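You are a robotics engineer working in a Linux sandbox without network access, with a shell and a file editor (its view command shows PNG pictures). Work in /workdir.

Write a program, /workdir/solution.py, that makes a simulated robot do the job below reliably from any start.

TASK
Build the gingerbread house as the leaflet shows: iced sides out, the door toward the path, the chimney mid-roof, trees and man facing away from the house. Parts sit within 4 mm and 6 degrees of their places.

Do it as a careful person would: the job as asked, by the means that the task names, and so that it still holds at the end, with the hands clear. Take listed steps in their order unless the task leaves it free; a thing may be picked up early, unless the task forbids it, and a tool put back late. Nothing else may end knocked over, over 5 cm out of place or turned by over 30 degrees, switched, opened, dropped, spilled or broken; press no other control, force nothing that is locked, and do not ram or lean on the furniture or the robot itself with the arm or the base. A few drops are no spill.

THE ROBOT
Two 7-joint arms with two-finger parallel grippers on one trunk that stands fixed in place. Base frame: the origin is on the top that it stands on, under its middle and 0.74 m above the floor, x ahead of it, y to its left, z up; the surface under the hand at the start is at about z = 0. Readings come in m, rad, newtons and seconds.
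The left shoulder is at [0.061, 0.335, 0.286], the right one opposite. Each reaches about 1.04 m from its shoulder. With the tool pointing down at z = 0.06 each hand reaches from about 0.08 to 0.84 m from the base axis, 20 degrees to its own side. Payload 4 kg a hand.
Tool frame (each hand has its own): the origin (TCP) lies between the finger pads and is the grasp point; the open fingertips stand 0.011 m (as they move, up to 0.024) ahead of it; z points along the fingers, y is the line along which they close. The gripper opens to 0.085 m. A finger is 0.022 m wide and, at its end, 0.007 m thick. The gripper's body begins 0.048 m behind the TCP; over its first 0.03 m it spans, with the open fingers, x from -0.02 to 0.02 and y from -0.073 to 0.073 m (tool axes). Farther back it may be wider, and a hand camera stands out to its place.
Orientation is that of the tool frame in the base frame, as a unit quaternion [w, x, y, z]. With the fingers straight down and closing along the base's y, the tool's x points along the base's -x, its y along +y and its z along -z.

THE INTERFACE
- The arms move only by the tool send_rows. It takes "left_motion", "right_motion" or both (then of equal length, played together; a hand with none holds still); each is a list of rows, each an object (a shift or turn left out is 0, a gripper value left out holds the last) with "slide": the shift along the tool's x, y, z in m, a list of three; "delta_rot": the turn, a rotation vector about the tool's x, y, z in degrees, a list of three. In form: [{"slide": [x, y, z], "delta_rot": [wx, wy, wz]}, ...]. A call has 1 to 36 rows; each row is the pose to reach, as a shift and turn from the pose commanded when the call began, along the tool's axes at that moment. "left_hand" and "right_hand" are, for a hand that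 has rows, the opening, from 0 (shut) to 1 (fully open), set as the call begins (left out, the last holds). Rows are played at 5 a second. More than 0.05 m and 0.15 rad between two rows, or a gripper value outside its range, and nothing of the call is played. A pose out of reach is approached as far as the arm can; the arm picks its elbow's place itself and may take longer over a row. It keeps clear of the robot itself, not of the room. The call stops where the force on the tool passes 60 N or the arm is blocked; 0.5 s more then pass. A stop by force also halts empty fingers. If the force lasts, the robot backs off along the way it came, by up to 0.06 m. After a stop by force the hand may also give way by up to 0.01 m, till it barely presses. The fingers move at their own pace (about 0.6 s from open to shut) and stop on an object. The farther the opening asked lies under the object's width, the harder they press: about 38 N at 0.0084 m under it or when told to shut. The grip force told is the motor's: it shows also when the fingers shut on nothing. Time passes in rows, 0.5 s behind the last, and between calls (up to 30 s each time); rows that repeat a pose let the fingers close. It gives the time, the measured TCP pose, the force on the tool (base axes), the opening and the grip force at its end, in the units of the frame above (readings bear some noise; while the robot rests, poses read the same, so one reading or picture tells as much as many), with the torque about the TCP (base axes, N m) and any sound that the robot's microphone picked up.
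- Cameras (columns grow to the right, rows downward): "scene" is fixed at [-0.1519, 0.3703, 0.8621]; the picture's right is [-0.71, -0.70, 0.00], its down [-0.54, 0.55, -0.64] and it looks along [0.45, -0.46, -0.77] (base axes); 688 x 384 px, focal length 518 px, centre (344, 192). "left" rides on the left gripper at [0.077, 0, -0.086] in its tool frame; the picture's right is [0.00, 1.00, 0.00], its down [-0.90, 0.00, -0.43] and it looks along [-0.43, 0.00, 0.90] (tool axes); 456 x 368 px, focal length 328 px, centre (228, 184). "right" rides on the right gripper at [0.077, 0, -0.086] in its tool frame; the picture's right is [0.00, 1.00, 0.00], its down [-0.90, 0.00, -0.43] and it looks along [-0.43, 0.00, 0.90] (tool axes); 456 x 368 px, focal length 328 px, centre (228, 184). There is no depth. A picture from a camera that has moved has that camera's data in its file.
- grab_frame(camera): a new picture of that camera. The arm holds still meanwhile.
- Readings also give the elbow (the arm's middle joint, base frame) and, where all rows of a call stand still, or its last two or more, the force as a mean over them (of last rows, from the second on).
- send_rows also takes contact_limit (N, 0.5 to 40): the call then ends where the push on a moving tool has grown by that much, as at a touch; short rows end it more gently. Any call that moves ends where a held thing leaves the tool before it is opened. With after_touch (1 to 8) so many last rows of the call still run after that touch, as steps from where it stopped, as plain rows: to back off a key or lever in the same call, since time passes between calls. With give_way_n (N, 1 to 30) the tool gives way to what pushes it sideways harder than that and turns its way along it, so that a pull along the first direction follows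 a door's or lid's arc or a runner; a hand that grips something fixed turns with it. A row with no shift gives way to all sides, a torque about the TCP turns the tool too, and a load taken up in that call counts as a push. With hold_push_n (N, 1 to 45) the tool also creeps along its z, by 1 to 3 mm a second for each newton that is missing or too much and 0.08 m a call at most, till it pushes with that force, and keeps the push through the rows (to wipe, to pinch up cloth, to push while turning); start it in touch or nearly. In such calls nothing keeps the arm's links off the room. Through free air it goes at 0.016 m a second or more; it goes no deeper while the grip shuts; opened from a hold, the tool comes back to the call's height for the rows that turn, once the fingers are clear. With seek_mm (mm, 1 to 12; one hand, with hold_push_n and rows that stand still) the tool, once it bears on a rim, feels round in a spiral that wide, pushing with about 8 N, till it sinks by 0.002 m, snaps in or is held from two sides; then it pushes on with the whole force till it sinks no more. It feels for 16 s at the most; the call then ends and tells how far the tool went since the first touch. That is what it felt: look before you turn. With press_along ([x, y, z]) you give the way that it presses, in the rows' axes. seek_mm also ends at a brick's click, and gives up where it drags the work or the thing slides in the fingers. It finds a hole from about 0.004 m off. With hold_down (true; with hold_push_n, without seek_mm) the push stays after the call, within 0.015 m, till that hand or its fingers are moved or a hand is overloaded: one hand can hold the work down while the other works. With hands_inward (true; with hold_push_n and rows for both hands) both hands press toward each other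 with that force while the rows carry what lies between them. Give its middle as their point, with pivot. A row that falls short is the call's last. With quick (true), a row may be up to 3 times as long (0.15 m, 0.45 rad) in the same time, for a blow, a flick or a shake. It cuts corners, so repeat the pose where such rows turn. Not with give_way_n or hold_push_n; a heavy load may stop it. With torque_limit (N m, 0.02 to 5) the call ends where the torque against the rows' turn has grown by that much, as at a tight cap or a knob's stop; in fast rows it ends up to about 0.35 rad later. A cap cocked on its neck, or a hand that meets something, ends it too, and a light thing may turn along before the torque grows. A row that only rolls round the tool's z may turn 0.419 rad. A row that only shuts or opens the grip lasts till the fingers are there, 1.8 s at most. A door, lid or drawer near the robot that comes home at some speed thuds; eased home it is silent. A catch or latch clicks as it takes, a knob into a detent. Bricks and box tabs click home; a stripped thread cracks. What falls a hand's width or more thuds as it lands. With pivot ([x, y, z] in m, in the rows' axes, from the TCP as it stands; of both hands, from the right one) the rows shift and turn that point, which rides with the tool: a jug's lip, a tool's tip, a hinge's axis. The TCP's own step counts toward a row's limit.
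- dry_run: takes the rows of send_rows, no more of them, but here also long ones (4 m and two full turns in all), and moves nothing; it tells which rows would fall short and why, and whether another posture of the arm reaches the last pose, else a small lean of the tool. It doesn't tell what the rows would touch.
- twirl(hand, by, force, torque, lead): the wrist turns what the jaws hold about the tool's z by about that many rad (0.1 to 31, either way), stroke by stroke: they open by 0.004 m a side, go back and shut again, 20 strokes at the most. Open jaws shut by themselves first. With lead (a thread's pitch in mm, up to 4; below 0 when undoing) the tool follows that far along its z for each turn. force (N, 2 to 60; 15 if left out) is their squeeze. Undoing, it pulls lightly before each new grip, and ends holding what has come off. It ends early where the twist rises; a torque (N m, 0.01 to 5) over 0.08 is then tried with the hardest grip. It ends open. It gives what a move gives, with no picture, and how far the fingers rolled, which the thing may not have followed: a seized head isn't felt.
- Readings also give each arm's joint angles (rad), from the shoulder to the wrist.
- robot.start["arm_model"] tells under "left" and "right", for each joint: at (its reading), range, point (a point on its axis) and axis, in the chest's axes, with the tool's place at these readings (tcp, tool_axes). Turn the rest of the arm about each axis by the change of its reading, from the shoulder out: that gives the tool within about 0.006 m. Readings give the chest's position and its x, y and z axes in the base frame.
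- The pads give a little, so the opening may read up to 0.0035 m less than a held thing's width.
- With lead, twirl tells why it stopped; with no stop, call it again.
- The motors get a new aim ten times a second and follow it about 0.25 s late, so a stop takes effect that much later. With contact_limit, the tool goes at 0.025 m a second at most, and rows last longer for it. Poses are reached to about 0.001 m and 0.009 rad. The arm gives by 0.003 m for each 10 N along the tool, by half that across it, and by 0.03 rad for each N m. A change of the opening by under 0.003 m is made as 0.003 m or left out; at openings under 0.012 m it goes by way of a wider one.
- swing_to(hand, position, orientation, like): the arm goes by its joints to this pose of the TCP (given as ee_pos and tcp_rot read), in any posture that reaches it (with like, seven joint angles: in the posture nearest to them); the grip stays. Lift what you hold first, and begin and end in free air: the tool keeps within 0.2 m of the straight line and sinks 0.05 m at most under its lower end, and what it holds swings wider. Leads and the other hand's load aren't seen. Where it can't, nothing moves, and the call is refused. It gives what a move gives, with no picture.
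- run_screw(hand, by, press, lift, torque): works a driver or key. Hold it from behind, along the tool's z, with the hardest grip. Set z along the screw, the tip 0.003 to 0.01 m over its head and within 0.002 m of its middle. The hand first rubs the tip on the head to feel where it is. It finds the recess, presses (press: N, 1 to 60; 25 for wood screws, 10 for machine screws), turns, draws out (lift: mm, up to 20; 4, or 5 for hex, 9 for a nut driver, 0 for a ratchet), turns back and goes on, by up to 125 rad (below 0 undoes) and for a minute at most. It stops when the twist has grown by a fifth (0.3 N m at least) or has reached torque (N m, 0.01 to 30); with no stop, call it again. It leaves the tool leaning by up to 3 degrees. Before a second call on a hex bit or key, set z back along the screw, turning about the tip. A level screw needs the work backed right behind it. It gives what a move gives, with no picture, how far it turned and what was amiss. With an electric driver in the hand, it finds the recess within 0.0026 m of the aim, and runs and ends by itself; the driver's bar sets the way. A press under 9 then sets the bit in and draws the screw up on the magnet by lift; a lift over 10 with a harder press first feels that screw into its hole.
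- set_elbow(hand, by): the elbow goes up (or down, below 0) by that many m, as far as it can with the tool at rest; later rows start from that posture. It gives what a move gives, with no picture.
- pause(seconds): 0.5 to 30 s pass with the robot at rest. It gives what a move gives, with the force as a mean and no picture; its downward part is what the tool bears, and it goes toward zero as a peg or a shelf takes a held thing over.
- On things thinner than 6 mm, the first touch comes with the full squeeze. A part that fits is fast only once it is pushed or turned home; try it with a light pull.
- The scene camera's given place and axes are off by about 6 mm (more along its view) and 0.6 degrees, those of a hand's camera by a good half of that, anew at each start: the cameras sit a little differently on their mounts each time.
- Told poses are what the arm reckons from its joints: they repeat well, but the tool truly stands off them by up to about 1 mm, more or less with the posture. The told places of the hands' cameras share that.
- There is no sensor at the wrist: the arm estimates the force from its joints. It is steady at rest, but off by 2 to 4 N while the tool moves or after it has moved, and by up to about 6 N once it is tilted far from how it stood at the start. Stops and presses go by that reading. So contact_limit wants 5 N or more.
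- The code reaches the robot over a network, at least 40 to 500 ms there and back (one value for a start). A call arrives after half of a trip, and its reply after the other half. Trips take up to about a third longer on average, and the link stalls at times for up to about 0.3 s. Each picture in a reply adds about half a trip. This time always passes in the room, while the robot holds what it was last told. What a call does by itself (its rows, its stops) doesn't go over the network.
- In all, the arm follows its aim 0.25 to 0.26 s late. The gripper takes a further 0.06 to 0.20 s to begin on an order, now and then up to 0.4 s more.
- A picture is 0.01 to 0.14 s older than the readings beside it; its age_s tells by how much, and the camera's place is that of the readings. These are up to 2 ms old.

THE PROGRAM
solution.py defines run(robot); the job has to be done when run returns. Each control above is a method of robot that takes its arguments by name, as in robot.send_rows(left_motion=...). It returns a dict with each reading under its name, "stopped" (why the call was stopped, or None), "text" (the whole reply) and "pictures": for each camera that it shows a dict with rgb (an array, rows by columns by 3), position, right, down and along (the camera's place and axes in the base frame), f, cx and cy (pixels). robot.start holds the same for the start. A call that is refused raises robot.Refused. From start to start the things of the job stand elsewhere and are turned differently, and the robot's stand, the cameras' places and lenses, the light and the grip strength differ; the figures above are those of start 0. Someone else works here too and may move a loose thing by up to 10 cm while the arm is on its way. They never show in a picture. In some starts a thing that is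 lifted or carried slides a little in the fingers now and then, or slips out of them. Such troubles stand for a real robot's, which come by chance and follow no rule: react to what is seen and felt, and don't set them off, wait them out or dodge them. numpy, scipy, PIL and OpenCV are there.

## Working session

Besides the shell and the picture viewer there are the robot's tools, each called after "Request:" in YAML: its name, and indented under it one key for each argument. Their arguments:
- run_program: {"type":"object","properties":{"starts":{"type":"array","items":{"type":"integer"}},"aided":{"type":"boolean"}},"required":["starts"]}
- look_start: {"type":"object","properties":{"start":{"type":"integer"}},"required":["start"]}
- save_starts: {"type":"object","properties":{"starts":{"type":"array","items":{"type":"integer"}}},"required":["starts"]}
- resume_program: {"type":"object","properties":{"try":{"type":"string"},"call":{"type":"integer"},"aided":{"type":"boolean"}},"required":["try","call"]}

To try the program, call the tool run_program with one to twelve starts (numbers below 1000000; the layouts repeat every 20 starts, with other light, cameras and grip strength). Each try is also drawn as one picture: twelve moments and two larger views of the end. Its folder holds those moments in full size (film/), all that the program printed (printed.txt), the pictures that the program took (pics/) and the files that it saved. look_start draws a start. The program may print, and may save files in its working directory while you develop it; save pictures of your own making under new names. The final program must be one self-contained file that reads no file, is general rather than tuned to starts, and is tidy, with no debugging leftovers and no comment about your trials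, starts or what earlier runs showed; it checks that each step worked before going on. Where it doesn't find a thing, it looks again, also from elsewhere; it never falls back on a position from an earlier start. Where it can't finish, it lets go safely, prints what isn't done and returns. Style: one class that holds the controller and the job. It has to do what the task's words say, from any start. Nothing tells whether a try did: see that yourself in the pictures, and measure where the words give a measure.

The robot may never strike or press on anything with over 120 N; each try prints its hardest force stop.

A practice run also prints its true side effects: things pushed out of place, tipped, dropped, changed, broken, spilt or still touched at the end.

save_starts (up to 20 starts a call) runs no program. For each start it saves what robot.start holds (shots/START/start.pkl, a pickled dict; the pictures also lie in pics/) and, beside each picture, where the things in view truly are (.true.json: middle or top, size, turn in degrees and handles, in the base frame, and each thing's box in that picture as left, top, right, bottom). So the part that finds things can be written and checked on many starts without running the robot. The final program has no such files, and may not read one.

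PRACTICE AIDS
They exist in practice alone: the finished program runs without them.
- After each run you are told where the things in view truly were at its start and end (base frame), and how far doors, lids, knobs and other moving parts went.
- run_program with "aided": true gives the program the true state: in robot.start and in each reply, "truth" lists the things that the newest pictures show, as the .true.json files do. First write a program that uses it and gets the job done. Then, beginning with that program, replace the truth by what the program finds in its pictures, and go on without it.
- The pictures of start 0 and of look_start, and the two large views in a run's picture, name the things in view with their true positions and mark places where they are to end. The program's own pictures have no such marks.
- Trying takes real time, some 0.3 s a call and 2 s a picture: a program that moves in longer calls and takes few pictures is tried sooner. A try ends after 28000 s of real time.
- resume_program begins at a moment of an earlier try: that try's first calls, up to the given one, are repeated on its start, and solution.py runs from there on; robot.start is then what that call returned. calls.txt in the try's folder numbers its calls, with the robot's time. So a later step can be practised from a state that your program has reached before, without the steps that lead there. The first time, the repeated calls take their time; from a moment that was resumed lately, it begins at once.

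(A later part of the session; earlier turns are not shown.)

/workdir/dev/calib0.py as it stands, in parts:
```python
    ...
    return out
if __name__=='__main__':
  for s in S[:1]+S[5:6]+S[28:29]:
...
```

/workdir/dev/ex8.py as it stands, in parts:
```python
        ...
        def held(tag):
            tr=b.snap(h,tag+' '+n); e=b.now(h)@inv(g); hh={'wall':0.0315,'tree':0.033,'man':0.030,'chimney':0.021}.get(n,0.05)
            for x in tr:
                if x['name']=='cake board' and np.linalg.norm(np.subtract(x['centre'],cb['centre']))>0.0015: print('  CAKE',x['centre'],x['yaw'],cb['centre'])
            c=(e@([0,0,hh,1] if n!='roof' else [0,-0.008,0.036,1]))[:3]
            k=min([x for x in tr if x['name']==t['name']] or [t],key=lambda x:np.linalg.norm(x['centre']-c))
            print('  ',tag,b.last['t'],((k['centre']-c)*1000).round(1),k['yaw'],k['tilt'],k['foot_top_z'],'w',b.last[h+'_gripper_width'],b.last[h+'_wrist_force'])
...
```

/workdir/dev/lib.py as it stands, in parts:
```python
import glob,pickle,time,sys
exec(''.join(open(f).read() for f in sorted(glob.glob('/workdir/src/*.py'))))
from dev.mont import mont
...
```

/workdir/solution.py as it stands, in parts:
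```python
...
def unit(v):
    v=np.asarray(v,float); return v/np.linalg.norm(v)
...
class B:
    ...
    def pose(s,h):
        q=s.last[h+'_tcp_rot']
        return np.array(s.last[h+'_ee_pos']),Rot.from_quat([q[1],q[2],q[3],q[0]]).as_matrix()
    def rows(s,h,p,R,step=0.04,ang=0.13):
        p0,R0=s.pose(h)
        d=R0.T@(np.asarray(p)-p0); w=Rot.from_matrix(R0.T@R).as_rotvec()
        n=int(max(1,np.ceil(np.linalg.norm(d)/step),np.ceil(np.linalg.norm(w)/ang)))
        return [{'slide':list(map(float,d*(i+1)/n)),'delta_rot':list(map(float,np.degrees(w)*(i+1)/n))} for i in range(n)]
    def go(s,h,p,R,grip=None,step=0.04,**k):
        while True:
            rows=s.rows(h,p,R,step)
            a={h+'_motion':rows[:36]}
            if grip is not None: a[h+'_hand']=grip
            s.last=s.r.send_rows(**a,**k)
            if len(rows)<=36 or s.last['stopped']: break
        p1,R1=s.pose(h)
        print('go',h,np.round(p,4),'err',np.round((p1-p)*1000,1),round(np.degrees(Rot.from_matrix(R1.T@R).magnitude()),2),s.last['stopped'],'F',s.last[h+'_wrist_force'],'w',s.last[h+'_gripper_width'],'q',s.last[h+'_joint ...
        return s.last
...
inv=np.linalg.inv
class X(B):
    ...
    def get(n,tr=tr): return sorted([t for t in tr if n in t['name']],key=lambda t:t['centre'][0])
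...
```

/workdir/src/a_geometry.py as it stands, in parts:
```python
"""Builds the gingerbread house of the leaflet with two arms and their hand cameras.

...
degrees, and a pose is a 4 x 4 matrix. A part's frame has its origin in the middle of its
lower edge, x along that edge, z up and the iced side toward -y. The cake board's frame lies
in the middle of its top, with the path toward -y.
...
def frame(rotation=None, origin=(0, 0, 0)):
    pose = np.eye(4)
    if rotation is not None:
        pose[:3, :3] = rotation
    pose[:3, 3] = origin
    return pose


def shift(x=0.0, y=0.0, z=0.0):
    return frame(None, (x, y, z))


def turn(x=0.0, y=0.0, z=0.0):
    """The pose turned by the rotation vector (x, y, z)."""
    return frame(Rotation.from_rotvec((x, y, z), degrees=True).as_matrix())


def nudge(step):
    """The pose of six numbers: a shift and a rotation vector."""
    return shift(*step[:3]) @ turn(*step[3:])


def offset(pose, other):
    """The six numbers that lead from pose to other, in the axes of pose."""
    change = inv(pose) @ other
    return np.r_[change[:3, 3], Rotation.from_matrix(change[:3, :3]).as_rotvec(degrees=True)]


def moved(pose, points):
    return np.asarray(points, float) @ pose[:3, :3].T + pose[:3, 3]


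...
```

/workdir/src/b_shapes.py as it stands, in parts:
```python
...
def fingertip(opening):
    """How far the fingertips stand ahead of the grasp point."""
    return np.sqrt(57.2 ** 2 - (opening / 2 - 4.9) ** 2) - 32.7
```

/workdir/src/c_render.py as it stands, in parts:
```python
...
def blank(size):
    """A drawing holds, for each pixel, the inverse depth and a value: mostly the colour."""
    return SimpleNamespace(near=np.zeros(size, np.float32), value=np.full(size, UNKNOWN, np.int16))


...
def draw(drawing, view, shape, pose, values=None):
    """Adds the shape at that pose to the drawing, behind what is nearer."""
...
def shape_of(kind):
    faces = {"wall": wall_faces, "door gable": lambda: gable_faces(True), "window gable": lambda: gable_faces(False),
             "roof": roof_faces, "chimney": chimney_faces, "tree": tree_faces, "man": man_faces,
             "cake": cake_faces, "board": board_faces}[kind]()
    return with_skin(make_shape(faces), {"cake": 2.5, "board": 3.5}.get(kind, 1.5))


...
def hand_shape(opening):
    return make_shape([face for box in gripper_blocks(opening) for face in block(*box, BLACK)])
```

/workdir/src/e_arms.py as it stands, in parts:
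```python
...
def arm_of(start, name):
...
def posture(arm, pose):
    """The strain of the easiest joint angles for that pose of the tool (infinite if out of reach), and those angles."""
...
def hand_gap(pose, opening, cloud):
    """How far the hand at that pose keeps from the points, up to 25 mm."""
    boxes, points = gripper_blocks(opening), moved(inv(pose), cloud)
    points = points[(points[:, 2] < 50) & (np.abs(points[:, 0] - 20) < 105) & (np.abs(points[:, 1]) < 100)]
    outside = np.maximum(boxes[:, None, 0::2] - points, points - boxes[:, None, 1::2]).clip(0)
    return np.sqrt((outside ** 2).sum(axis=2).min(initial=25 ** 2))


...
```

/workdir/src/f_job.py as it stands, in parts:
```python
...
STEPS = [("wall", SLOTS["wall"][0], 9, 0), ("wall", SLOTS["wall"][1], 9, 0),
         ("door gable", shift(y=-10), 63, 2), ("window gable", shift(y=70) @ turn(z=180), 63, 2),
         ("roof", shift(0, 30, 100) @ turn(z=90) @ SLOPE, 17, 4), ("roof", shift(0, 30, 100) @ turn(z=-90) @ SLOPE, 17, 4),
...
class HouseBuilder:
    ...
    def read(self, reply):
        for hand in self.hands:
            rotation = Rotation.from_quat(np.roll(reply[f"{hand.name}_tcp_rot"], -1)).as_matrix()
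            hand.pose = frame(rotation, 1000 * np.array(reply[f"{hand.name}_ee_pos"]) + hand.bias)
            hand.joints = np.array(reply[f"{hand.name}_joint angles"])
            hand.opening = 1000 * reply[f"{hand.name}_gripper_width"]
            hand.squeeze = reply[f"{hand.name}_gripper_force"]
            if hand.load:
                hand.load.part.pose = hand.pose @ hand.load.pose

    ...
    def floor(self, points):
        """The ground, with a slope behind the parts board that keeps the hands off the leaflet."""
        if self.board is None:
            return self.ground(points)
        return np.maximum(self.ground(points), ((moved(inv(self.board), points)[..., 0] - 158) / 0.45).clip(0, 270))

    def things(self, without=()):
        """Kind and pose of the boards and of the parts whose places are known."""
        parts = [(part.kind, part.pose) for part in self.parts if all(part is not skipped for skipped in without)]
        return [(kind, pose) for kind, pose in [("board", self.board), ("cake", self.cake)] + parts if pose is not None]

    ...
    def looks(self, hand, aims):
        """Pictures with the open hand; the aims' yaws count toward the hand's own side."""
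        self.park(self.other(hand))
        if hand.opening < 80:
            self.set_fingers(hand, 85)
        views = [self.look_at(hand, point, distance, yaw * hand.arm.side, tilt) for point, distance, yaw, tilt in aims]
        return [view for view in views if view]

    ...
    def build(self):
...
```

```bash
cd /workdir && cat > dev/wrap.py <<'E'

# ================================================================ DEV ONLY
import pickle as _pk, sys as _sys, time as _tm, traceback as _tb
np.set_printoptions(precision=1, suppress=True, linewidth=220)
_D = SimpleNamespace(t=0, truth=None, looks=[], calls=0, b=None, out=None)
def _p(*a): print('[%6.1f c%d cpu%d]' % (_D.t, _D.calls, _tm.process_time()), *a, file=_D.out, flush=True)
class _Spy:
    def __init__(s, r): s.r = r; s.start = r.start; s.Refused = r.Refused
    def __getattr__(s, n):
        f = getattr(s.r, n)
        def g(**k):
            _D.calls += 1
            r = f(**k)
            _D.t = r.get('t', _D.t)
            if r.get('truth'): _D.truth = r['truth']
            if r.get('stopped'): _p('   STOP', r['stopped'][:110], [r[h + '_wrist_force'] for h in ('left', 'right') if h + '_motion' in k])
            if n != 'grab_frame':
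                extra = [l for l in r['text'].split('\n') if not l.startswith(('left', 'right', 'chest', 't:', 'stopped'))]
                if extra: _p('   TEXT', extra)
            return r
        return g
def _true(kind, pose):
    if not _D.truth or pose is None: return ''
    name = {'cake': 'cake board', 'board': 'parts board'}.get(kind, 'gingerbread ' + kind)
    mid = shape_of(kind).middle * (1, kind == 'roof', kind not in BOARDS); c = moved(pose, mid)
    ts = [t for t in _D.truth if t['name'] == name]
    if not ts: return 'no truth'
    t = min(ts, key=lambda t: norm(np.array(t['centre']) * 1000 - c))
    yaw = np.degrees(np.arctan2(pose[1, 0], pose[0, 0]))
    return 'ERR %s yaw %.1f/%s tilt %s' % (c - np.array(t['centre']) * 1000, yaw, t.get('yaw'), t.get('tilt'))
def _six(P): return None if P is None else offset(np.eye(4), P)
def _after(name, show):
    f = getattr(HouseBuilder, name)
    def g(s, *a, **k):
        r = f(s, *a, **k); show(s, r, *a); return r
    setattr(HouseBuilder, name, g)
def _before(name, show):
    f = getattr(HouseBuilder, name)
    def g(s, *a, **k):
        show(s, *a); return f(s, *a, **k)
    setattr(HouseBuilder, name, g)
def _look(s, v, hand):
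    _D.looks.append(dict(call=_D.calls, cam=hand.name, pose=v.pose.copy(), tool=v.tool, tint=hand.tint, mount=hand.mount, truth=_D.truth, t=_D.t, by=_sys._getframe(2).f_code.co_name,
                         hands=[(h.opening, h.pose) for h in s.hands], things=s.things(), grasp=vars(hand.grasp) if hasattr(hand, 'grasp') else None,
                         load=hand.load.part.kind if hand.load else None))
_after('look', _look)
_fit0 = fit
def fit(*a, **k):
    _D.fit = _fit0(*a, **k); return _D.fit
_fit_held0 = fit_held
def fit_held(view, backdrop, kind, grasp, opening):
    f = _fit_held0(view, backdrop, kind, grasp, opening)
    _p('   held L%d' % (len(_D.looks) - 1), kind, offset(view.tool, f.pose @ grasp.pose), 'sup %.2f len %d w %.1f' % (f.support, f.length, opening), _true(kind, f.pose)); return f
_after('find_board', lambda s, r, v, kind, *a: _p('find', kind, _six(r), 'sup %.2f' % _D.fit.support, _true(kind, r)))
_after('calibrate', lambda s, r, hand, v: _p('calibrate', hand.name, r, 'sup %.2f' % _D.fit.support, _six(hand.mount), _true('cake', s.cake)))
def _track(s, views, step, *a):
    old = s.cake
    try: return _track0(s, views, step, *a)
    finally: _p('   cake', offset(old, s.cake), 'sup %.2f len %d' % (_D.fit.support, _D.fit.length), _true('cake', s.cake))
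_track0 = HouseBuilder.track_cake; HouseBuilder.track_cake = _track
_after('refit', lambda s, f, part, v, sp: _p('   refit L%d' % (len(_D.looks) - 1), part.kind, offset(part.pose, f.pose), 'sup %.2f share %.2f len %d' % (f.support, f.share, f.length), _true(part.kind, f.pose)))
def _stock(s, r, v):
    for part in s.parts: _p('  part', part.kind, _six(part.pose), _true(part.kind, part.pose))
    _p('done', [int(bool(x.part)) for x in s.steps])
_after('take_stock', _stock)
_after('plan', lambda s, r, step: _p('PLAN', step.kind, _six(r[0].pose), r[1].name, 'grasp', _six(r[2].pose), 'w', r[2].width, 'cost %.2f' % r[2].cost, 'two' if r[3] else ''))
_after('set_fingers', lambda s, r, hand, o: hand.squeeze > .5 and o > 0 and _p('   fingers', hand.name, 'ask %.1f w %.1f F %.1f' % (o, hand.opening, hand.squeeze)))
_after('miss', lambda s, r, step, pose: _sys._getframe(2).f_code.co_name in ('set_in', 'check') and _p('   miss', _sys._getframe(2).f_code.co_name, '%.2f' % r, offset(s.cake @ step.poses[0] @ shift(*shape_of(step.kind).middle), pose @ shift(*shape_of(step.kind).middle))))
_before('put_back', lambda s, hand: _p('PUT BACK', hand.name))
_before('hand_over', lambda s, hand, step: _p('HAND OVER', hand.name))
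_before('survey', lambda s: _p('SURVEY'))
def _print(*a): _p('>>>', *a); _sys.__stdout__.write(' '.join(map(str, a)) + '\n')
_bp = print
def print(*a, **k):
    if k: _bp(*a, **k)
    else: _p('>>>', *a); _bp(*a)
def _prelude(b): pass
def run(robot):
    _D.out = open('log.txt', 'w')
    b = _D.b = HouseBuilder(_Spy(robot))
    try:
        _prelude(b); b.build()
    except Exception:
        _p(_tb.format_exc()); raise
    finally:
        _pk.dump(_D.looks, open('looks.pkl', 'wb')); _p('END')
E
cat > dev/fake.py <<'E'
"""kinematic stand-in robot for smoke tests"""
import glob,pickle,json,sys,os,time
SRC=''.join(open(f).read() for f in sorted(glob.glob('/workdir/src/*.py')))+open('/workdir/dev/wrap.py').read()
exec(compile(SRC,'/workdir/dev/_all.py','exec')); open('/workdir/dev/_all.py','w').write(SRC)
RGB=np.array([(.52,.33,.2),(.9,.9,.9),(.75,.27,.25),(.25,.45,.26),(.9,.73,.28),(.9,.66,.7),(.75,.62,.45),(.25,.29,.31),(.08,.08,.08),(.7,.68,.62)])
class Fake:
    class Refused(Exception): pass
    def __init__(s,n,yaw=-90):
        s.start=pickle.load(open(f'/workdir/shots/{n}/start.pkl','rb')); s.t=0
        s.arm={h:arm_of(s.start,h) for h in('left','right')}
        s.pose={h:frame(Rotation.from_quat(np.roll(s.start[h+'_tcp_rot'],-1)).as_matrix(),1000*np.array(s.start[h+'_ee_pos'])) for h in s.arm}
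        s.w={h:85 for h in s.arm}; s.F={h:0 for h in s.arm}; s.held={h:None for h in s.arm}
        B=shift(314,20,12)@turn(z=1); s.B=B; s.C=B@shift(-5,0,10)@turn(z=yaw)
        kinds=['wall','wall','door gable','window gable','tree','man','tree']
        s.parts=[[k,B@shift(x,y)@turn(z=-90)] for k,(x,y,_,_) in zip(kinds,RACKS)]
        s.parts+=[['roof',B@shift(x,-190,3)@turn(z=-90)@shift(0,-36,0)@turn(x=-90)] for x in(0,99)]+[['chimney',B@shift(30,-300,0)@turn(z=30)]]
        s.mount={h:nudge([2,-2,3,.3,-.2,.3]) for h in s.arm}
    def reply(s):
        r=dict(t=s.t,stopped=None,text='t: 0')
        for h in s.arm:
            st,q=posture(s.arm[h],s.pose[h])
            r.update({h+'_ee_pos':s.pose[h][:3,3]/1000,h+'_tcp_rot':np.roll(Rotation.from_matrix(s.pose[h][:3,:3]).as_quat(),1),h+'_joint angles':q,h+'_gripper_width':s.w[h]/1000,h+'_gripper_force':s.F[h],h+'_wrist_force':[0,0,0]})
        return r
    def send_rows(s,contact_limit=None,**k):
        h='left' if 'left_motion' in k else 'right'; rows=k[h+'_motion']; assert 1<=len(rows)<=36
        if h+'_hand' in k:
            w=k[h+'_hand']*85; assert 0<=w<=85.001; s.w[h]=w; s.F[h]=0; s.held[h]=None
            for p in s.parts:
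                q=moved(inv(s.pose[h])@p[1],shape_of(p[0]).cloud); tip=fingertip(w); q=q[(abs(q[:,0])<11)&(q[:,2]<tip)&(q[:,2]>tip-38)&(abs(q[:,1])<w/2+9)]
                if len(q) and np.ptp(q[:,1])>w: s.w[h]=min(w+2,np.ptp(q[:,1])); s.F[h]=6; s.held[h]=(p,inv(s.pose[h])@p[1])
        P0=s.pose[h]; last=P0
        for row in rows:
            P=P0@nudge(np.r_[np.array(row['slide'])*1000,row['delta_rot']]); d=offset(last,P)
            assert norm(d[:3])<50 and norm(d[3:])<8.59,d
            last=P; s.t+=.2
            if np.isinf(posture(s.arm[h],P)[0]): _p('!!! unreachable row',_six(P))
            for p in s.parts:
                if not(s.held[h] and s.held[h][0] is p) and hand_gap(P,s.w[h],moved(p[1],shape_of(p[0]).cloud))<.01: _p('!!! hand hits',p[0])
        s.pose[h]=last; s.t+=.5
        if s.held[h]:
            p,rel=s.held[h]; p[1]=last@rel; c=moved(p[1],shape_of(p[0]).corners); g=22 if abs(moved(inv(s.C),c.mean(0))[:2]).max()<99 else 12
            if c[:,2].min()<g: p[1]=shift(z=g-c[:,2].min())@p[1]; s.held[h]=(p,inv(last)@p[1])
        return s.reply()
    def grab_frame(s,camera):
        T=s.pose[camera]@CAMERA; v=SimpleNamespace(pose=T@s.mount[camera],focal=327.9*2,centre=np.array([455.5,367.5])); d=blank((736,912)); d.value[:]=UNKNOWN*20+19
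        for sh,P in [(hand_shape(round(s.w[h])),s.pose[h]) for h in s.arm]+[(shape_of('board'),s.B),(shape_of('cake'),s.C)]+[(shape_of(k),P) for k,P in s.parts]:
            draw(d,v,sh,P,sh.colours*20+((sh.normals@P[:3,:3].T@unit(np.array([.3,.2,1]))+1)*9.9).astype(int))
        im=RGB[d.value//20]*(.45+.55*(d.value%20)/19)[...,None]; im=cv2.resize((im*255).astype(np.uint8),(456,368),interpolation=cv2.INTER_AREA); s.im=im
        truth=[dict(name='gingerbread '+k,centre=moved(P,shape_of(k).middle*(1,k=='roof',1))/1000) for k,P in s.parts]+[dict(name='cake board',centre=s.C[:3,3]/1000),dict(name='parts board',centre=s.B[:3,3]/1000)]
        return dict(truth=truth,pictures={camera:dict(rgb=im,position=T[:3,3]/1000,right=T[:3,0],down=T[:3,1],along=T[:3,2],f=327.9,cx=228.,cy=184.)})
if __name__=='__main__':
    os.makedirs('/tmp/fake',exist_ok=True); os.chdir('/tmp/fake'); r=Fake(0)
    if len(sys.argv)>1: exec(sys.argv[1])
    run(r)
E
cat > build.sh <<'E'
#!/bin/sh
# build.sh [dev [extra]]
cd /workdir
python - "$@" <<'P'
import glob,sys
s='\n\n'.join(open(f).read().rstrip('\n')+'\n' for f in sorted(glob.glob('src/*.py')))
if len(sys.argv)>1: s+=open('dev/wrap.py').read()+''.join(open(f).read() for f in sys.argv[2:])
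open('solution.py','w').write(s)
P
python -m py_compile solution.py
E
chmod +x build.sh; time timeout 550 python dev/fake.py; cat /tmp/fake/log.txt | cut -c1-200
```

```text
The gingerbread house is built.
[   0.0 c0 cpu0] SURVEY
[   9.9 c4 cpu1] find cake [309.6  21.9  22.    0.    0.  -88.6] sup 0.36 ERR [0.6 2.  0. ] yaw -88.6/None tilt None
[  22.9 c11 cpu2] calibrate left True sup 1.02 [ 1.5 -2.   3.3  0.3 -0.1  0. ] ERR [-0.  0.  0.] yaw -88.7/None tilt None
[  50.3 c25 cpu3] calibrate right True sup 1.02 [ 1.7 -2.2  3.4  0.3 -0.1 -0. ] ERR [0. 0. 0.] yaw -88.7/None tilt None
[  59.2 c31 cpu9] find board [313.9  19.9  12.    0.    0.    1.1] sup 0.57 ERR [-0.1 -0.1  0. ] yaw 1.1/None tilt None
[  59.2 c31 cpu64]   part wall [215.3 207.3  12.7  -0.5   0.1 -89.3] ERR [-0.2 -0.9  0.7] yaw -89.3/None tilt None
[  59.2 c31 cpu64]   part wall [275.2 208.8  12.4  -0.2   0.2 -89.3] ERR [-0.3 -0.6  0.4] yaw -89.3/None tilt None
[  59.2 c31 cpu64]   part door gable [339.6 215.5  11.8  -0.5   0.5 -89. ] ERR [-0.5  0.  -0.2] yaw -89.0/None tilt None
[  59.2 c31 cpu64]   part window gable [409.7 217.2  11.9  -0.5   0.5 -88.8] ERR [-0.4  0.6 -0.1] yaw -88.8/None tilt None
[  59.2 c31 cpu64]   part roof [ 380.4 -168.1   15.9  -70.5   69.   -68.9] ERR [0.2 0.6 0.4] yaw -89.3/None tilt None
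[  59.2 c31 cpu64]   part roof [ 281.8 -170.4   15.8  -70.7   69.   -68.8] ERR [0.6 0.1 0.3] yaw -89.3/None tilt None
[  59.2 c31 cpu64]   part chimney [ 349.4 -279.    12.5   -0.6    0.7 -148.9] ERR [0.4 0.3 0.5] yaw -148.9/None tilt None
[  59.2 c31 cpu64]   part tree [ 239.1 -261.6   12.8   -0.2    0.4  -89.4] ERR [ 0.5 -0.4  0.8] yaw -89.4/None tilt None
[  59.2 c31 cpu64]   part tree [ 237.4 -126.7   11.8    0.5   -0.1  -88.8] ERR [ 0.6 -0.5 -0.2] yaw -88.8/None tilt None
[  59.2 c31 cpu64]   part man [ 237.7 -194.2   12.5   -0.6   -0.3  -88.2] ERR [ 0.1 -0.6  0.5] yaw -88.2/None tilt None
[  59.2 c31 cpu64] done [0, 0, 0, 0, 0, 0, 0, 0, 0, 0]
[  59.2 c31 cpu64] PLAN wall [215.3 207.3  12.7  -0.5   0.1 -89.3] right grasp [  0.    0.   46.9   0.  180.    0. ] w 5.8 cost 0.00 
[  65.5 c35 cpu64]    refit L13 wall [-1.6  0.4 -0.1  0.3  0.5  0.6] sup 0.95 share 0.64 len 103 ERR [-0.   0.5  0.6] yaw -88.7/None tilt None
[  70.3 c37 cpu65]    fingers right ask 4.5 w 6.5 F 6.0
[  72.7 c40 cpu65]    held L14 wall [ 0.3  0.  -1.3  0.  -0.7  0. ] sup 0.99 len 52 w 6.5 ERR [-0.   0.6  1.9] yaw -88.7/None tilt None
[  78.9 c43 cpu65]    held L15 wall [-0.2  0.   0.1  0.  -0.3  0. ] sup 0.99 len 51 w 6.5 ERR [-0.2 -0.   0.5] yaw 1.4/None tilt None
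[  78.9 c43 cpu66]    cake [ 0.3 -0.1  0.   0.   0.  -0. ] sup 1.02 len 400 ERR [-0.1 -0.3  0. ] yaw -88.7/None tilt None
[  80.4 c45 cpu66]    held L16 wall [-0.2  0.   0.3  0.  -0.3 -0. ] sup 0.99 len 54 w 6.5 ERR [-0.2  0.   0.2] yaw 1.4/None tilt None
[  80.4 c45 cpu66]    cake [-0. -0.  0.  0.  0. -0.] sup 1.03 len 303 ERR [-0.2 -0.3  0. ] yaw -88.7/None tilt None
[  82.9 c47 cpu66]    held L17 wall [ 0.3  0.  -5.2  0.  -0.3  0.1] sup 0.99 len 46 w 6.5 ERR [-0.7 -0.   1.6] yaw 1.3/None tilt None
[  82.9 c47 cpu66]    miss set_in 0.51 [-0.5 -0.   1.6 -0.  -0.1 -0.1]
[  97.0 c54 cpu67]    cake [-0.1  0.1  0.   0.   0.  -0. ] sup 1.03 len 911 ERR [-0.  -0.3  0. ] yaw -88.7/None tilt None
[  97.0 c54 cpu67]    refit L19 wall [ 0.7 -0.  -1.6 -0.   0.1  0.1] sup 1.02 share 0.82 len 325 ERR [ 0.1 -0.   0. ] yaw 1.4/None tilt None
[  97.0 c54 cpu67]    miss check 0.06 [ 0.1 -0.1  0.  -0.   0.   0.1]
[  97.0 c54 cpu67] PLAN wall [275.2 208.8  12.4  -0.2   0.2 -89.3] right grasp [  0.    0.   58.9   0.  180.    0. ] w 5.8 cost 0.48 
[ 106.6 c59 cpu68]    refit L20 wall [-0.9 -0.   0.1 -0.2  0.2  0.6] sup 0.98 share 0.65 len 98 ERR [-0.3  0.2  0.4] yaw -88.7/None tilt None
[ 111.4 c61 cpu68]    fingers right ask 4.5 w 6.5 F 6.0
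[ 114.0 c64 cpu68]    held L21 wall [-0.2  0.   1.  -0.3 -0.1  0. ] sup 0.99 len 58 w 6.5 ERR [-0.1  0.  -0.6] yaw -88.8/None tilt None
[ 120.4 c67 cpu69]    held L22 wall [-0.1  0.   0.9 -0.3 -0.1  0. ] sup 0.99 len 58 w 6.5 ERR [ 0.   0.1 -0.5] yaw -178.7/None tilt None
[ 120.4 c67 cpu69]    cake [-0.3  0.3  0.   0.   0.   0. ] sup 1.00 len 343 ERR [0.3 0.  0. ] yaw -88.7/None tilt None
[ 121.9 c69 cpu69]    held L23 wall [-0.2  0.   1.1 -0.2 -0.1  0.1] sup 0.99 len 57 w 6.5 ERR [ 0.   0.1 -0.6] yaw -178.7/None tilt None
[ 121.9 c69 cpu69]    cake [ 0.1 -0.1  0.   0.   0.   0. ] sup 1.01 len 238 ERR [ 0.2 -0.1  0. ] yaw -88.7/None tilt None
[ 124.6 c71 cpu70]    held L24 wall [ 0.2  0.1 -3.7 -0.2 -0.7 -0.1] sup 0.99 len 53 w 6.5 ERR [0.1 0.1 0.6] yaw -178.6/None tilt None
[ 124.6 c71 cpu70]    miss set_in 0.25 [-0.1  0.1  0.8 -0.1 -0.6  0.1]
[ 131.7 c76 cpu70]    cake [ 0. -0.  0.  0.  0.  0.] sup 1.02 len 778 ERR [ 0.2 -0.1  0. ] yaw -88.7/None tilt None
[ 131.7 c76 cpu70]    refit L26 wall [-0.1 -0.2 -0.5 -0.   0.4  0. ] sup 1.02 share 0.84 len 324 ERR [-0.1  0.2  0.2] yaw -178.5/None tilt None
[ 131.7 c76 cpu70]    miss check 0.11 [ 0.1 -0.1  0.3 -0.1 -0.1  0.1]
[ 131.7 c76 cpu71] PLAN door gable [339.6 215.5  11.8  -0.5   0.5 -89. ] right grasp [  0.    0.   83.8   0.  180.    0. ] w 5.8 cost 0.00 
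[ 135.8 c80 cpu71]    refit L27 door gable [ 0.1  1.   0.4  0.7 -0.   0.4] sup 0.99 share 0.69 len 84 ERR [-0.1  0.   0.2] yaw -88.6/None tilt None
[ 140.6 c82 cpu71]    fingers right ask 4.5 w 6.5 F 6.0
[ 143.0 c85 cpu72]    held L28 door gable [ 0.2  0.1  0.5  0.  -0.2  0.1] sup 0.99 len 43 w 6.5 ERR [ 0.   0.1 -0.3] yaw -88.7/None tilt None
[ 146.3 c87 cpu72]    held L29 door gable [ 0.1  0.1 -0.1 -0.1  0.4  0.1] sup 0.99 len 31 w 6.5 ERR [0.  0.4 0.3] yaw -88.7/None tilt None
[ 146.3 c87 cpu72]    cake [-0.  -0.5  0.   0.   0.   0. ] sup 0.98 len 661 ERR [-0.3 -0.1  0. ] yaw -88.6/None tilt None
[ 147.8 c89 cpu72]    held L30 door gable [-0.2  0.   2.1  0.  -0.2  0.2] sup 0.98 len 19 w 6.5 ERR [-0.  -0.3 -1.8] yaw -88.7/None tilt None
[ 147.8 c89 cpu73]    cake [-0.1  0.1  0.   0.   0.   0. ] sup 1.02 len 702 ERR [-0.2  0.   0. ] yaw -88.6/None tilt None
[ 154.6 c92 cpu73]    held L31 door gable [ 0.6  0.1 -4.9 -0.   0.   0.1] sup 0.98 len 22 w 6.5 ERR [0.  0.6 2.8] yaw -88.6/None tilt None
[ 154.6 c92 cpu73]    miss set_in 0.93 [-0.9  0.1  2.9  0.   0.2  0.1]
[ 161.7 c97 cpu74]    cake [ 0.   0.1  0.   0.   0.  -0. ] sup 1.02 len 1185 ERR [-0.1 -0.   0. ] yaw -88.6/None tilt None
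[ 161.7 c97 cpu74]    refit L33 door gable [ 0.7 -0.3 -2.5 -0.2 -0.1  0. ] sup 1.01 share 0.76 len 281 ERR [-0.1 -0.   0.2] yaw -88.5/None tilt None
[ 161.7 c97 cpu74]    miss check 0.17 [-0.4 -0.2  0.4 -0.1  0.1  0.1]
[ 161.7 c97 cpu74] PLAN window gable [409.7 217.2  11.9  -0.5   0.5 -88.8] left grasp [  0.    0.   83.8   0.  180.    0. ] w 5.8 cost 0.00 
[ 176.1 c104 cpu75]    refit L34 window gable [0.5 0.8 0.4 0.6 0.1 0.2] sup 0.99 share 0.64 len 84 ERR [-0.1  0.1  0.2] yaw -88.6/None tilt None
[ 180.7 c106 cpu75]    fingers left ask 4.5 w 6.5 F 6.0
[ 183.1 c109 cpu75]    held L35 window gable [ 0.1 -0.   0.3 -0.  -0.2  0.1] sup 0.98 len 48 w 6.5 ERR [-0.2  0.  -0.1] yaw -88.8/None tilt None
[ 192.5 c112 cpu75]    held L36 window gable [ 0.  -0.  -0.2 -0.   0.3  0.1] sup 1.00 len 31 w 6.5 ERR [ 0.2 -0.3  0.5] yaw 91.3/None tilt None
[ 192.5 c112 cpu76]    cake [ 0.3  0.4  0.   0.   0.  -0.1] sup 1.00 len 586 ERR [ 0.4 -0.4  0. ] yaw -88.7/None tilt None
[ 194.0 c114 cpu76]    held L37 window gable [ 0.  -0.  -0.3 -0.   0.4  0.1] sup 0.98 len 28 w 6.5 ERR [ 0.2 -0.3  0.5] yaw 91.3/None tilt None
[ 194.0 c114 cpu76]    cake [-0. -0.  0.  0.  0. -0.] sup 1.01 len 548 ERR [ 0.4 -0.3  0. ] yaw -88.7/None tilt None
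[ 201.2 c117 cpu76]    held L38 window gable [-0.   0.  -4.7  0.  -0.1  0.1] sup 0.99 len 24 w 6.5 ERR [0.1 0.  0. ] yaw 91.3/None tilt None
[ 201.2 c117 cpu76]    miss set_in 0.15 [ 0.3  0.   0.4 -0.  -0.5  0. ]
[ 208.3 c122 cpu77]    cake [-0.1 -0.1  0.   0.   0.   0. ] sup 1.00 len 753 ERR [ 0.3 -0.3  0. ] yaw -88.7/None tilt None
[ 208.3 c122 cpu77]    refit L40 window gable [-0.  -0.1  0.2 -0.1  0.1 -0. ] sup 1.02 share 0.71 len 264 ERR [0.2 0.  0.3] yaw 91.3/None tilt None
[ 208.3 c122 cpu77]    miss check 0.20 [ 0.3 -0.1  0.6 -0.1 -0.4  0. ]
[ 208.3 c122 cpu78] PLAN roof [ 380.4 -168.1   15.9  -70.5   69.   -68.9] right grasp [  0.  -14.   36.    0.  127.3 127.3] w 71.4 cost 4.50 
[ 218.1 c127 cpu78]    refit L41 roof [ 1.   0.9 -0.2  0.5 -0.7  0.7] sup 1.00 share 0.80 len 538 ERR [-0.1 -0.  -0.1] yaw -88.6/None tilt None
[ 222.9 c129 cpu79]    fingers right ask 68.6 w 70.6 F 6.0
[ 225.5 c132 cpu79]    held L42 roof [ 0.1  0.1  0.2 -0.  -0.1  0.1] sup 1.00 len 496 w 70.6 ERR [ 0.   0.  -0.3] yaw -88.7/None tilt None
[ 239.6 c136 cpu80]    held L43 roof [ 0.1  0.1  0.2  0.  -0.1  0.1] sup 1.00 len 477 w 70.6 ERR [-0.   0.2 -0.2] yaw 1.3/None tilt None
[ 239.6 c136 cpu80]    cake [-0.1  0.1  0.   0.   0.  -0. ] sup 0.97 len 502 ERR [ 0.4 -0.2  0. ] yaw -88.7/None tilt None
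[ 241.1 c138 cpu81]    held L44 roof [ 0.1  0.1  0.2 -0.  -0.   0.1] sup 1.00 len 471 w 70.6 ERR [-0.   0.2 -0.2] yaw 1.3/None tilt None
[ 241.1 c138 cpu81]    cake [-0.1 -0.1  0.   0.   0.   0. ] sup 0.96 len 391 ERR [ 0.3 -0.1  0. ] yaw -88.7/None tilt None
[ 244.2 c140 cpu81]    held L45 roof [ 0.1  0.1  0.2  0.  -0.1  0.1] sup 0.99 len 463 w 70.6 ERR [-0.   0.2 -0.2] yaw 1.3/None tilt None
[ 244.2 c140 cpu81]    miss set_in 0.37 [ 0.   1.2  0.3 -0.  -0.  -0. ]
[ 251.7 c145 cpu82]    cake [ 0.1 -0.1  0.   0.   0.   0. ] sup 1.01 len 869 ERR [ 0.2 -0.2  0. ] yaw -88.7/None tilt None
[ 251.7 c145 cpu82]    refit L47 roof [ 0.  -0.1 -0.1  0.2 -0.   0.1] sup 1.00 share 0.32 len 947 ERR [ 0.  -0.  -0.1] yaw 1.3/None tilt None
[ 251.7 c145 cpu82]    miss check 0.32 [ 0.1  1.   0.3  0.2 -0.   0. ]
[ 251.7 c145 cpu83] PLAN roof [ 281.8 -170.4   15.8  -70.7   69.   -68.8] left grasp [  0.  -14.   36.    0.  127.3 127.3] w 71.4 cost 4.50 
[ 267.1 c152 cpu83]    refit L48 roof [ 0.4  0.8 -0.6  0.6 -0.5  0.7] sup 1.00 share 0.81 len 536 ERR [-0.1 -0.1 -0. ] yaw -88.7/None tilt None
[ 272.1 c154 cpu83]    fingers left ask 68.6 w 70.6 F 6.0
[ 274.7 c157 cpu84]    held L49 roof [-0.  -0.   0.2 -0.2 -0.  -0. ] sup 1.00 len 508 w 70.6 ERR [-0.1 -0.1 -0.2] yaw -88.7/None tilt None
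[ 282.1 c160 cpu84]    held L50 roof [ 0.  -0.   0.2 -0.2 -0.  -0. ] sup 0.99 len 478 w 70.6 ERR [-0.1 -0.  -0.2] yaw -178.7/None tilt None
[ 282.1 c160 cpu84]    cake [-0.  -0.5  0.   0.   0.  -0. ] sup 0.97 len 421 ERR [-0.3 -0.2  0. ] yaw -88.7/None tilt None
[ 283.6 c162 cpu85]    held L51 roof [-0.  -0.   0.2 -0.2 -0.1 -0. ] sup 0.99 len 466 w 70.6 ERR [-0.1 -0.1 -0.3] yaw -178.7/None tilt None
[ 283.6 c162 cpu85]    cake [0. 0. 0. 0. 0. 0.] sup 0.99 len 307 ERR [-0.3 -0.2  0. ] yaw -88.7/None tilt None
[ 286.3 c164 cpu86]    held L52 roof [-0.  -0.   0.2 -0.2 -0.1 -0. ] sup 0.98 len 432 w 70.6 ERR [-0.2 -0.1 -0.3] yaw -178.7/None tilt None
[ 286.3 c164 cpu86]    miss set_in 0.37 [ 0.   1.2  0.3  0.  -0.  -0. ]
[ 294.0 c169 cpu86]    cake [-0.1  0.2  0.   0.   0.  -0. ] sup 1.00 len 694 ERR [-0.1 -0.1  0. ] yaw -88.7/None tilt None
[ 294.0 c169 cpu87]    refit L54 roof [-0.1 -0.4  0.  -0.3 -0.  -0. ] sup 0.99 share 0.31 len 911 ERR [-0.1 -0.  -0.1] yaw -178.7/None tilt None
[ 294.0 c169 cpu87]    miss check 0.35 [ 0.2  1.   0.5 -0.3 -0.  -0. ]
[ 294.0 c169 cpu87] PLAN chimney [ 349.4 -279.    12.5   -0.6    0.7 -148.9] left grasp [  0.    0.   43.2   0.  180.    0. ] w 23.8 cost 0.00 
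[ 299.3 c173 cpu87]    refit L55 chimney [0.1 0.1 0.4 0.3 0.3 0.1] sup 0.96 share 0.55 len 60 ERR [0.2 0.3 0.9] yaw -148.8/None tilt None
[ 304.1 c175 cpu87]    fingers left ask 21.0 w 23.0 F 6.0
[ 306.5 c178 cpu88]    held L56 chimney [ 0.1 -0.   0.5 -0.1 -0.1  0. ] sup 0.88 len 39 w 23.0 ERR [0.2 0.3 0.4] yaw -148.8/None tilt None
[ 311.0 c180 cpu88]    held L57 chimney [ 0.1 -0.2  0.5 -0.5 -0.1 -0.4] sup 0.97 len 21 w 23.0 ERR [-0.2  0.4  0.4] yaw -88.2/None tilt None
[ 311.0 c180 cpu88]    cake [ 0.8 -0.3  0.   0.   0.  -0.1] sup 0.84 len 906 ERR [-0.4 -0.9  0. ] yaw -88.8/None tilt None
[ 312.5 c182 cpu88]    held L58 chimney [ 0.1  0.   0.5 -0.  -0.  -0.1] sup 1.01 len 17 w 23.0 ERR [-0.1  0.4  0.4] yaw -89.1/None tilt None
[ 312.5 c182 cpu89]    cake [ 0.1 -0.1  0.   0.   0.   0. ] sup 0.89 len 870 ERR [-0.4 -1.   0. ] yaw -88.8/None tilt None
[ 315.0 c184 cpu89]    held L59 chimney [ 0.5  0.   0.  -0.2  0.5 -0.1] sup 1.00 len 17 w 23.0 ERR [-0.1  1.   0.8] yaw -88.7/None tilt None
[ 315.0 c184 cpu89]    miss set_in 0.36 [-0.6  0.  -1.   0.1  0.5  0.1]
[ 328.9 c191 cpu90]    cake [-0.4  0.2  0.   0.   0.   0. ] sup 0.82 len 1977 ERR [-0.2 -0.6  0. ] yaw -88.7/None tilt None
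[ 328.9 c191 cpu90]    refit L61 chimney [ 1.3 -0.  -0.5  0.  -0.8 -0.2] sup 1.01 share 0.30 len 110 ERR [-0.1 -0.   0.4] yaw -88.9/None tilt None
[ 328.9 c191 cpu90]    miss check 0.53 [ 0.9 -0.2 -1.5  0.2 -0.2 -0.2]
[ 328.9 c191 cpu91] PLAN tree [ 237.4 -126.7   11.8    0.5   -0.1  -88.8] right grasp [ -4.7   0.   40.7   0.  150.    0. ] w 5.8 cost 0.75 
[ 341.0 c197 cpu92]    refit L62 tree [-1.2 -0.8 -0.1 -0.4 -0.1  1.1] sup 0.97 share 0.40 len 56 ERR [ 0.   0.8 -0.3] yaw -87.7/None tilt None
[ 345.6 c199 cpu92]    fingers right ask 4.5 w 6.5 F 6.0
[ 348.0 c202 cpu92]    held L63 tree [-0.1  0.1 -1.1  0.1 -0.1  0.1] sup 0.94 len 19 w 6.5 ERR [0.1 1.3 0.7] yaw -87.8/None tilt None
[ 352.3 c204 cpu93]    held L64 tree [-0.1  0.1 -1.1  0.1 -0.1  0.1] sup 0.94 len 19 w 6.5 ERR [0.2 1.3 0.7] yaw -88.7/None tilt None
[ 352.3 c204 cpu93]    cake [-1.   0.3  0.   0.   0.  -0. ] sup 1.01 len 301 ERR [-0.   0.4  0. ] yaw -88.7/None tilt None
[ 353.8 c206 cpu93]    held L65 tree [-0.9  0.1  0.8  0.1  0.1  0. ] sup 0.94 len 20 w 6.5 ERR [ 0.2 -0.4 -0.6] yaw -88.7/None tilt None
[ 353.8 c206 cpu93]    cake [-0.2  0.2  0.   0.   0.   0.1] sup 1.02 len 214 ERR [0.2 0.6 0. ] yaw -88.7/None tilt None
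[ 354.7 c208 cpu93]    held L66 tree [-0.9  0.1  0.8  0.1  0.   0.1] sup 0.94 len 19 w 6.5 ERR [ 0.2 -0.4 -0.5] yaw -88.7/None tilt None
[ 354.7 c208 cpu93]    cake [ 0.1 -0.   0.   0.   0.  -0. ] sup 1.01 len 217 ERR [0.2 0.4 0. ] yaw -88.7/None tilt None
[ 357.6 c210 cpu94]    held L67 tree [-0.6  0.1 -2.9  0.   0.1  0.1] sup 0.89 len 11 w 6.5 ERR [ 0.1  1.7 -1. ] yaw -88.6/None tilt None
[ 357.6 c210 cpu94]    miss set_in 0.70 [-2.1  0.  -1.   0.1  0.1  0. ]
[ 364.9 c215 cpu94]    cake [0.  0.3 0.  0.  0.  0.1] sup 1.02 len 592 ERR [0.4 0.4 0. ] yaw -88.6/None tilt None
[ 364.9 c215 cpu94]    refit L69 tree [ 1.8 -0.3  1.  -0.2 -0.3 -0.8] sup 0.99 share 0.69 len 138 ERR [-0.  0. -0.] yaw -89.4/None tilt None
[ 364.9 c215 cpu94]    miss check 0.18 [-0.5 -0.3 -0.  -0.1 -0.2 -0.9]
[ 364.9 c215 cpu95] PLAN tree [ 239.1 -261.6   12.8   -0.2    0.4  -89.4] left grasp [  0.    0.   61.8 180.    0.    0. ] w 5.8 cost 0.48 
[ 380.9 c222 cpu95]    refit L70 tree [ 0.1  0.   0.4  0.4 -0.1  0.3] sup 0.97 share 0.71 len 47 ERR [ 0.2 -0.4  1.2] yaw -89.1/None tilt None
[ 385.7 c224 cpu95]    fingers left ask 4.5 w 6.5 F 6.0
[ 388.3 c227 cpu95]    held L71 tree [-0.3 -0.   0.9 -0.   0.3 -0. ] sup 0.96 len 28 w 6.5 ERR [ 0.2 -0.3  0.3] yaw -89.1/None tilt None
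[ 391.6 c229 cpu96]    held L72 tree [-0.3 -0.   1.   0.1  0.2 -0. ] sup 0.96 len 29 w 6.5 ERR [ 0.3 -0.2  0.2] yaw -88.6/None tilt None
[ 391.6 c229 cpu96]    cake [ 0.2 -0.7  0.   0.   0.  -0.1] sup 1.01 len 295 ERR [-0.2  0.2  0. ] yaw -88.7/None tilt None
[ 393.1 c231 cpu96]    held L73 tree [-0.3  0.   1.   0.1  0.2 -0. ] sup 0.96 len 29 w 6.5 ERR [ 0.2 -0.2  0.2] yaw -88.7/None tilt None
[ 393.1 c231 cpu96]    cake [ 0.  -0.1  0.   0.   0.   0. ] sup 1.02 len 224 ERR [-0.3  0.2  0. ] yaw -88.7/None tilt None
[ 395.8 c233 cpu97]    held L74 tree [-0.2 -0.1 -3.3  0.   0.1 -0. ] sup 0.94 len 23 w 6.5 ERR [ 0.3 -0.2  0.2] yaw -88.6/None tilt None
[ 395.8 c233 cpu97]    miss set_in 0.08 [ 0.   0.1  0.3 -0.   0.1  0. ]
[ 402.9 c238 cpu97]    cake [-0.1 -0.   0.   0.   0.  -0. ] sup 1.02 len 656 ERR [-0.3  0.3  0. ] yaw -88.7/None tilt None
[ 402.9 c238 cpu97]    refit L76 tree [-0.2 -0.5 -0.1 -0.3 -0.1  0.7] sup 0.98 share 0.76 len 124 ERR [ 0.  -0.   0.1] yaw -88.0/None tilt None
[ 402.9 c238 cpu97]    miss check 0.15 [-0.1 -0.2  0.1 -0.3  0.1  0.7]
[ 402.9 c238 cpu98] PLAN man [ 237.7 -194.2   12.5   -0.6   -0.3  -88.2] left grasp [  9.8   0.   66.5 178.5   0.  -23.5] w 5.8 cost 1.33 
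[ 409.2 c242 cpu99]    refit L77 man [ 0.1 -0.3  0.2 -0.2 -0.1  0.3] sup 0.98 share 0.70 len 52 ERR [-0.2 -0.6  0.6] yaw -87.9/None tilt None
[ 414.0 c244 cpu99]    fingers left ask 4.5 w 6.5 F 6.0
[ 416.4 c247 cpu99]    held L78 man [ 0.   0.   0.7  0.3 -0.4 -0. ] sup 0.99 len 30 w 6.5 ERR [-0.  -0.3  0. ] yaw -88.0/None tilt None
[ 419.7 c249 cpu99]    held L79 man [ 0.   0.   0.6  0.3 -0.4 -0. ] sup 0.95 len 29 w 6.5 ERR [-0.  -0.2  0.1] yaw -88.7/None tilt None
[ 419.7 c249 cpu100]    cake [-0.2  0.3  0.   0.   0.  -0. ] sup 1.02 len 300 ERR [0.  0.5 0. ] yaw -88.7/None tilt None
[ 421.2 c251 cpu100]    held L80 man [ 0.   0.   0.6  0.3 -0.3 -0.1] sup 0.95 len 29 w 6.5 ERR [ 0.  -0.3  0.1] yaw -88.7/None tilt None
[ 421.2 c251 cpu100]    cake [-0.1 -0.   0.   0.   0.   0. ] sup 1.01 len 271 ERR [-0.   0.6  0. ] yaw -88.7/None tilt None
[ 424.1 c253 cpu100]    held L81 man [-0.5 -0.  -4.3  0.2  0.1 -0. ] sup 0.98 len 21 w 6.5 ERR [ 0.  -1.2  0.7] yaw -88.7/None tilt None
[ 424.1 c253 cpu100]    miss set_in 0.38 [ 1.  -0.   0.8 -0.1 -0.4  0. ]
[ 431.4 c258 cpu101]    cake [ 0.2 -0.2  0.   0.   0.   0. ] sup 1.01 len 622 ERR [-0.2  0.4  0. ] yaw -88.7/None tilt None
[ 431.4 c258 cpu101]    refit L83 man [-1.5  0.3 -0.6  0.4  0.7 -0.3] sup 0.99 share 0.72 len 118 ERR [ 0.1 -0.1  0.1] yaw -88.9/None tilt None
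[ 431.4 c258 cpu101]    miss check 0.18 [-0.5  0.3  0.2  0.2  0.3 -0.3]
[ 447.9 c266 cpu102] calibrate left True sup 1.00 [ 1.5 -2.   3.3  0.3 -0.1  0. ] ERR [0. 0. 0.] yaw -88.7/None tilt None
[ 447.9 c266 cpu102]    refit L86 man [ 0.1  0.1  0.1  0.1 -0.1 -0.1] sup 0.98 share 0.69 len 96 ERR [ 0.3 -0.4  0.2] yaw -89.1/None tilt None
[ 447.9 c266 cpu102]    refit L86 tree [-0.1 -0.   0.3 -0.2 -0.1 -0.6] sup 0.95 share 0.74 len 110 ERR [ 0.4 -0.1  0.5] yaw -88.6/None tilt None
[ 447.9 c266 cpu103]    refit L86 tree [ 0.1 -0.2  0.5 -0.3  0.2 -0.2] sup 0.92 share 0.71 len 112 ERR [-0.3 -0.5  0.4] yaw -89.8/None tilt None
[ 447.9 c266 cpu103]    refit L86 chimney [ 0.5 -0.  -0.5  0.2  0.2  0.1] sup 0.97 share 0.29 len 194 ERR [-0.   0.1 -0.1] yaw -88.8/None tilt None
[ 453.9 c268 cpu103] >>> The gingerbread house is built.
[ 453.9 c268 cpu103] END
real	1m25.920s
user	1m42.716s
sys	0m0.899s
```

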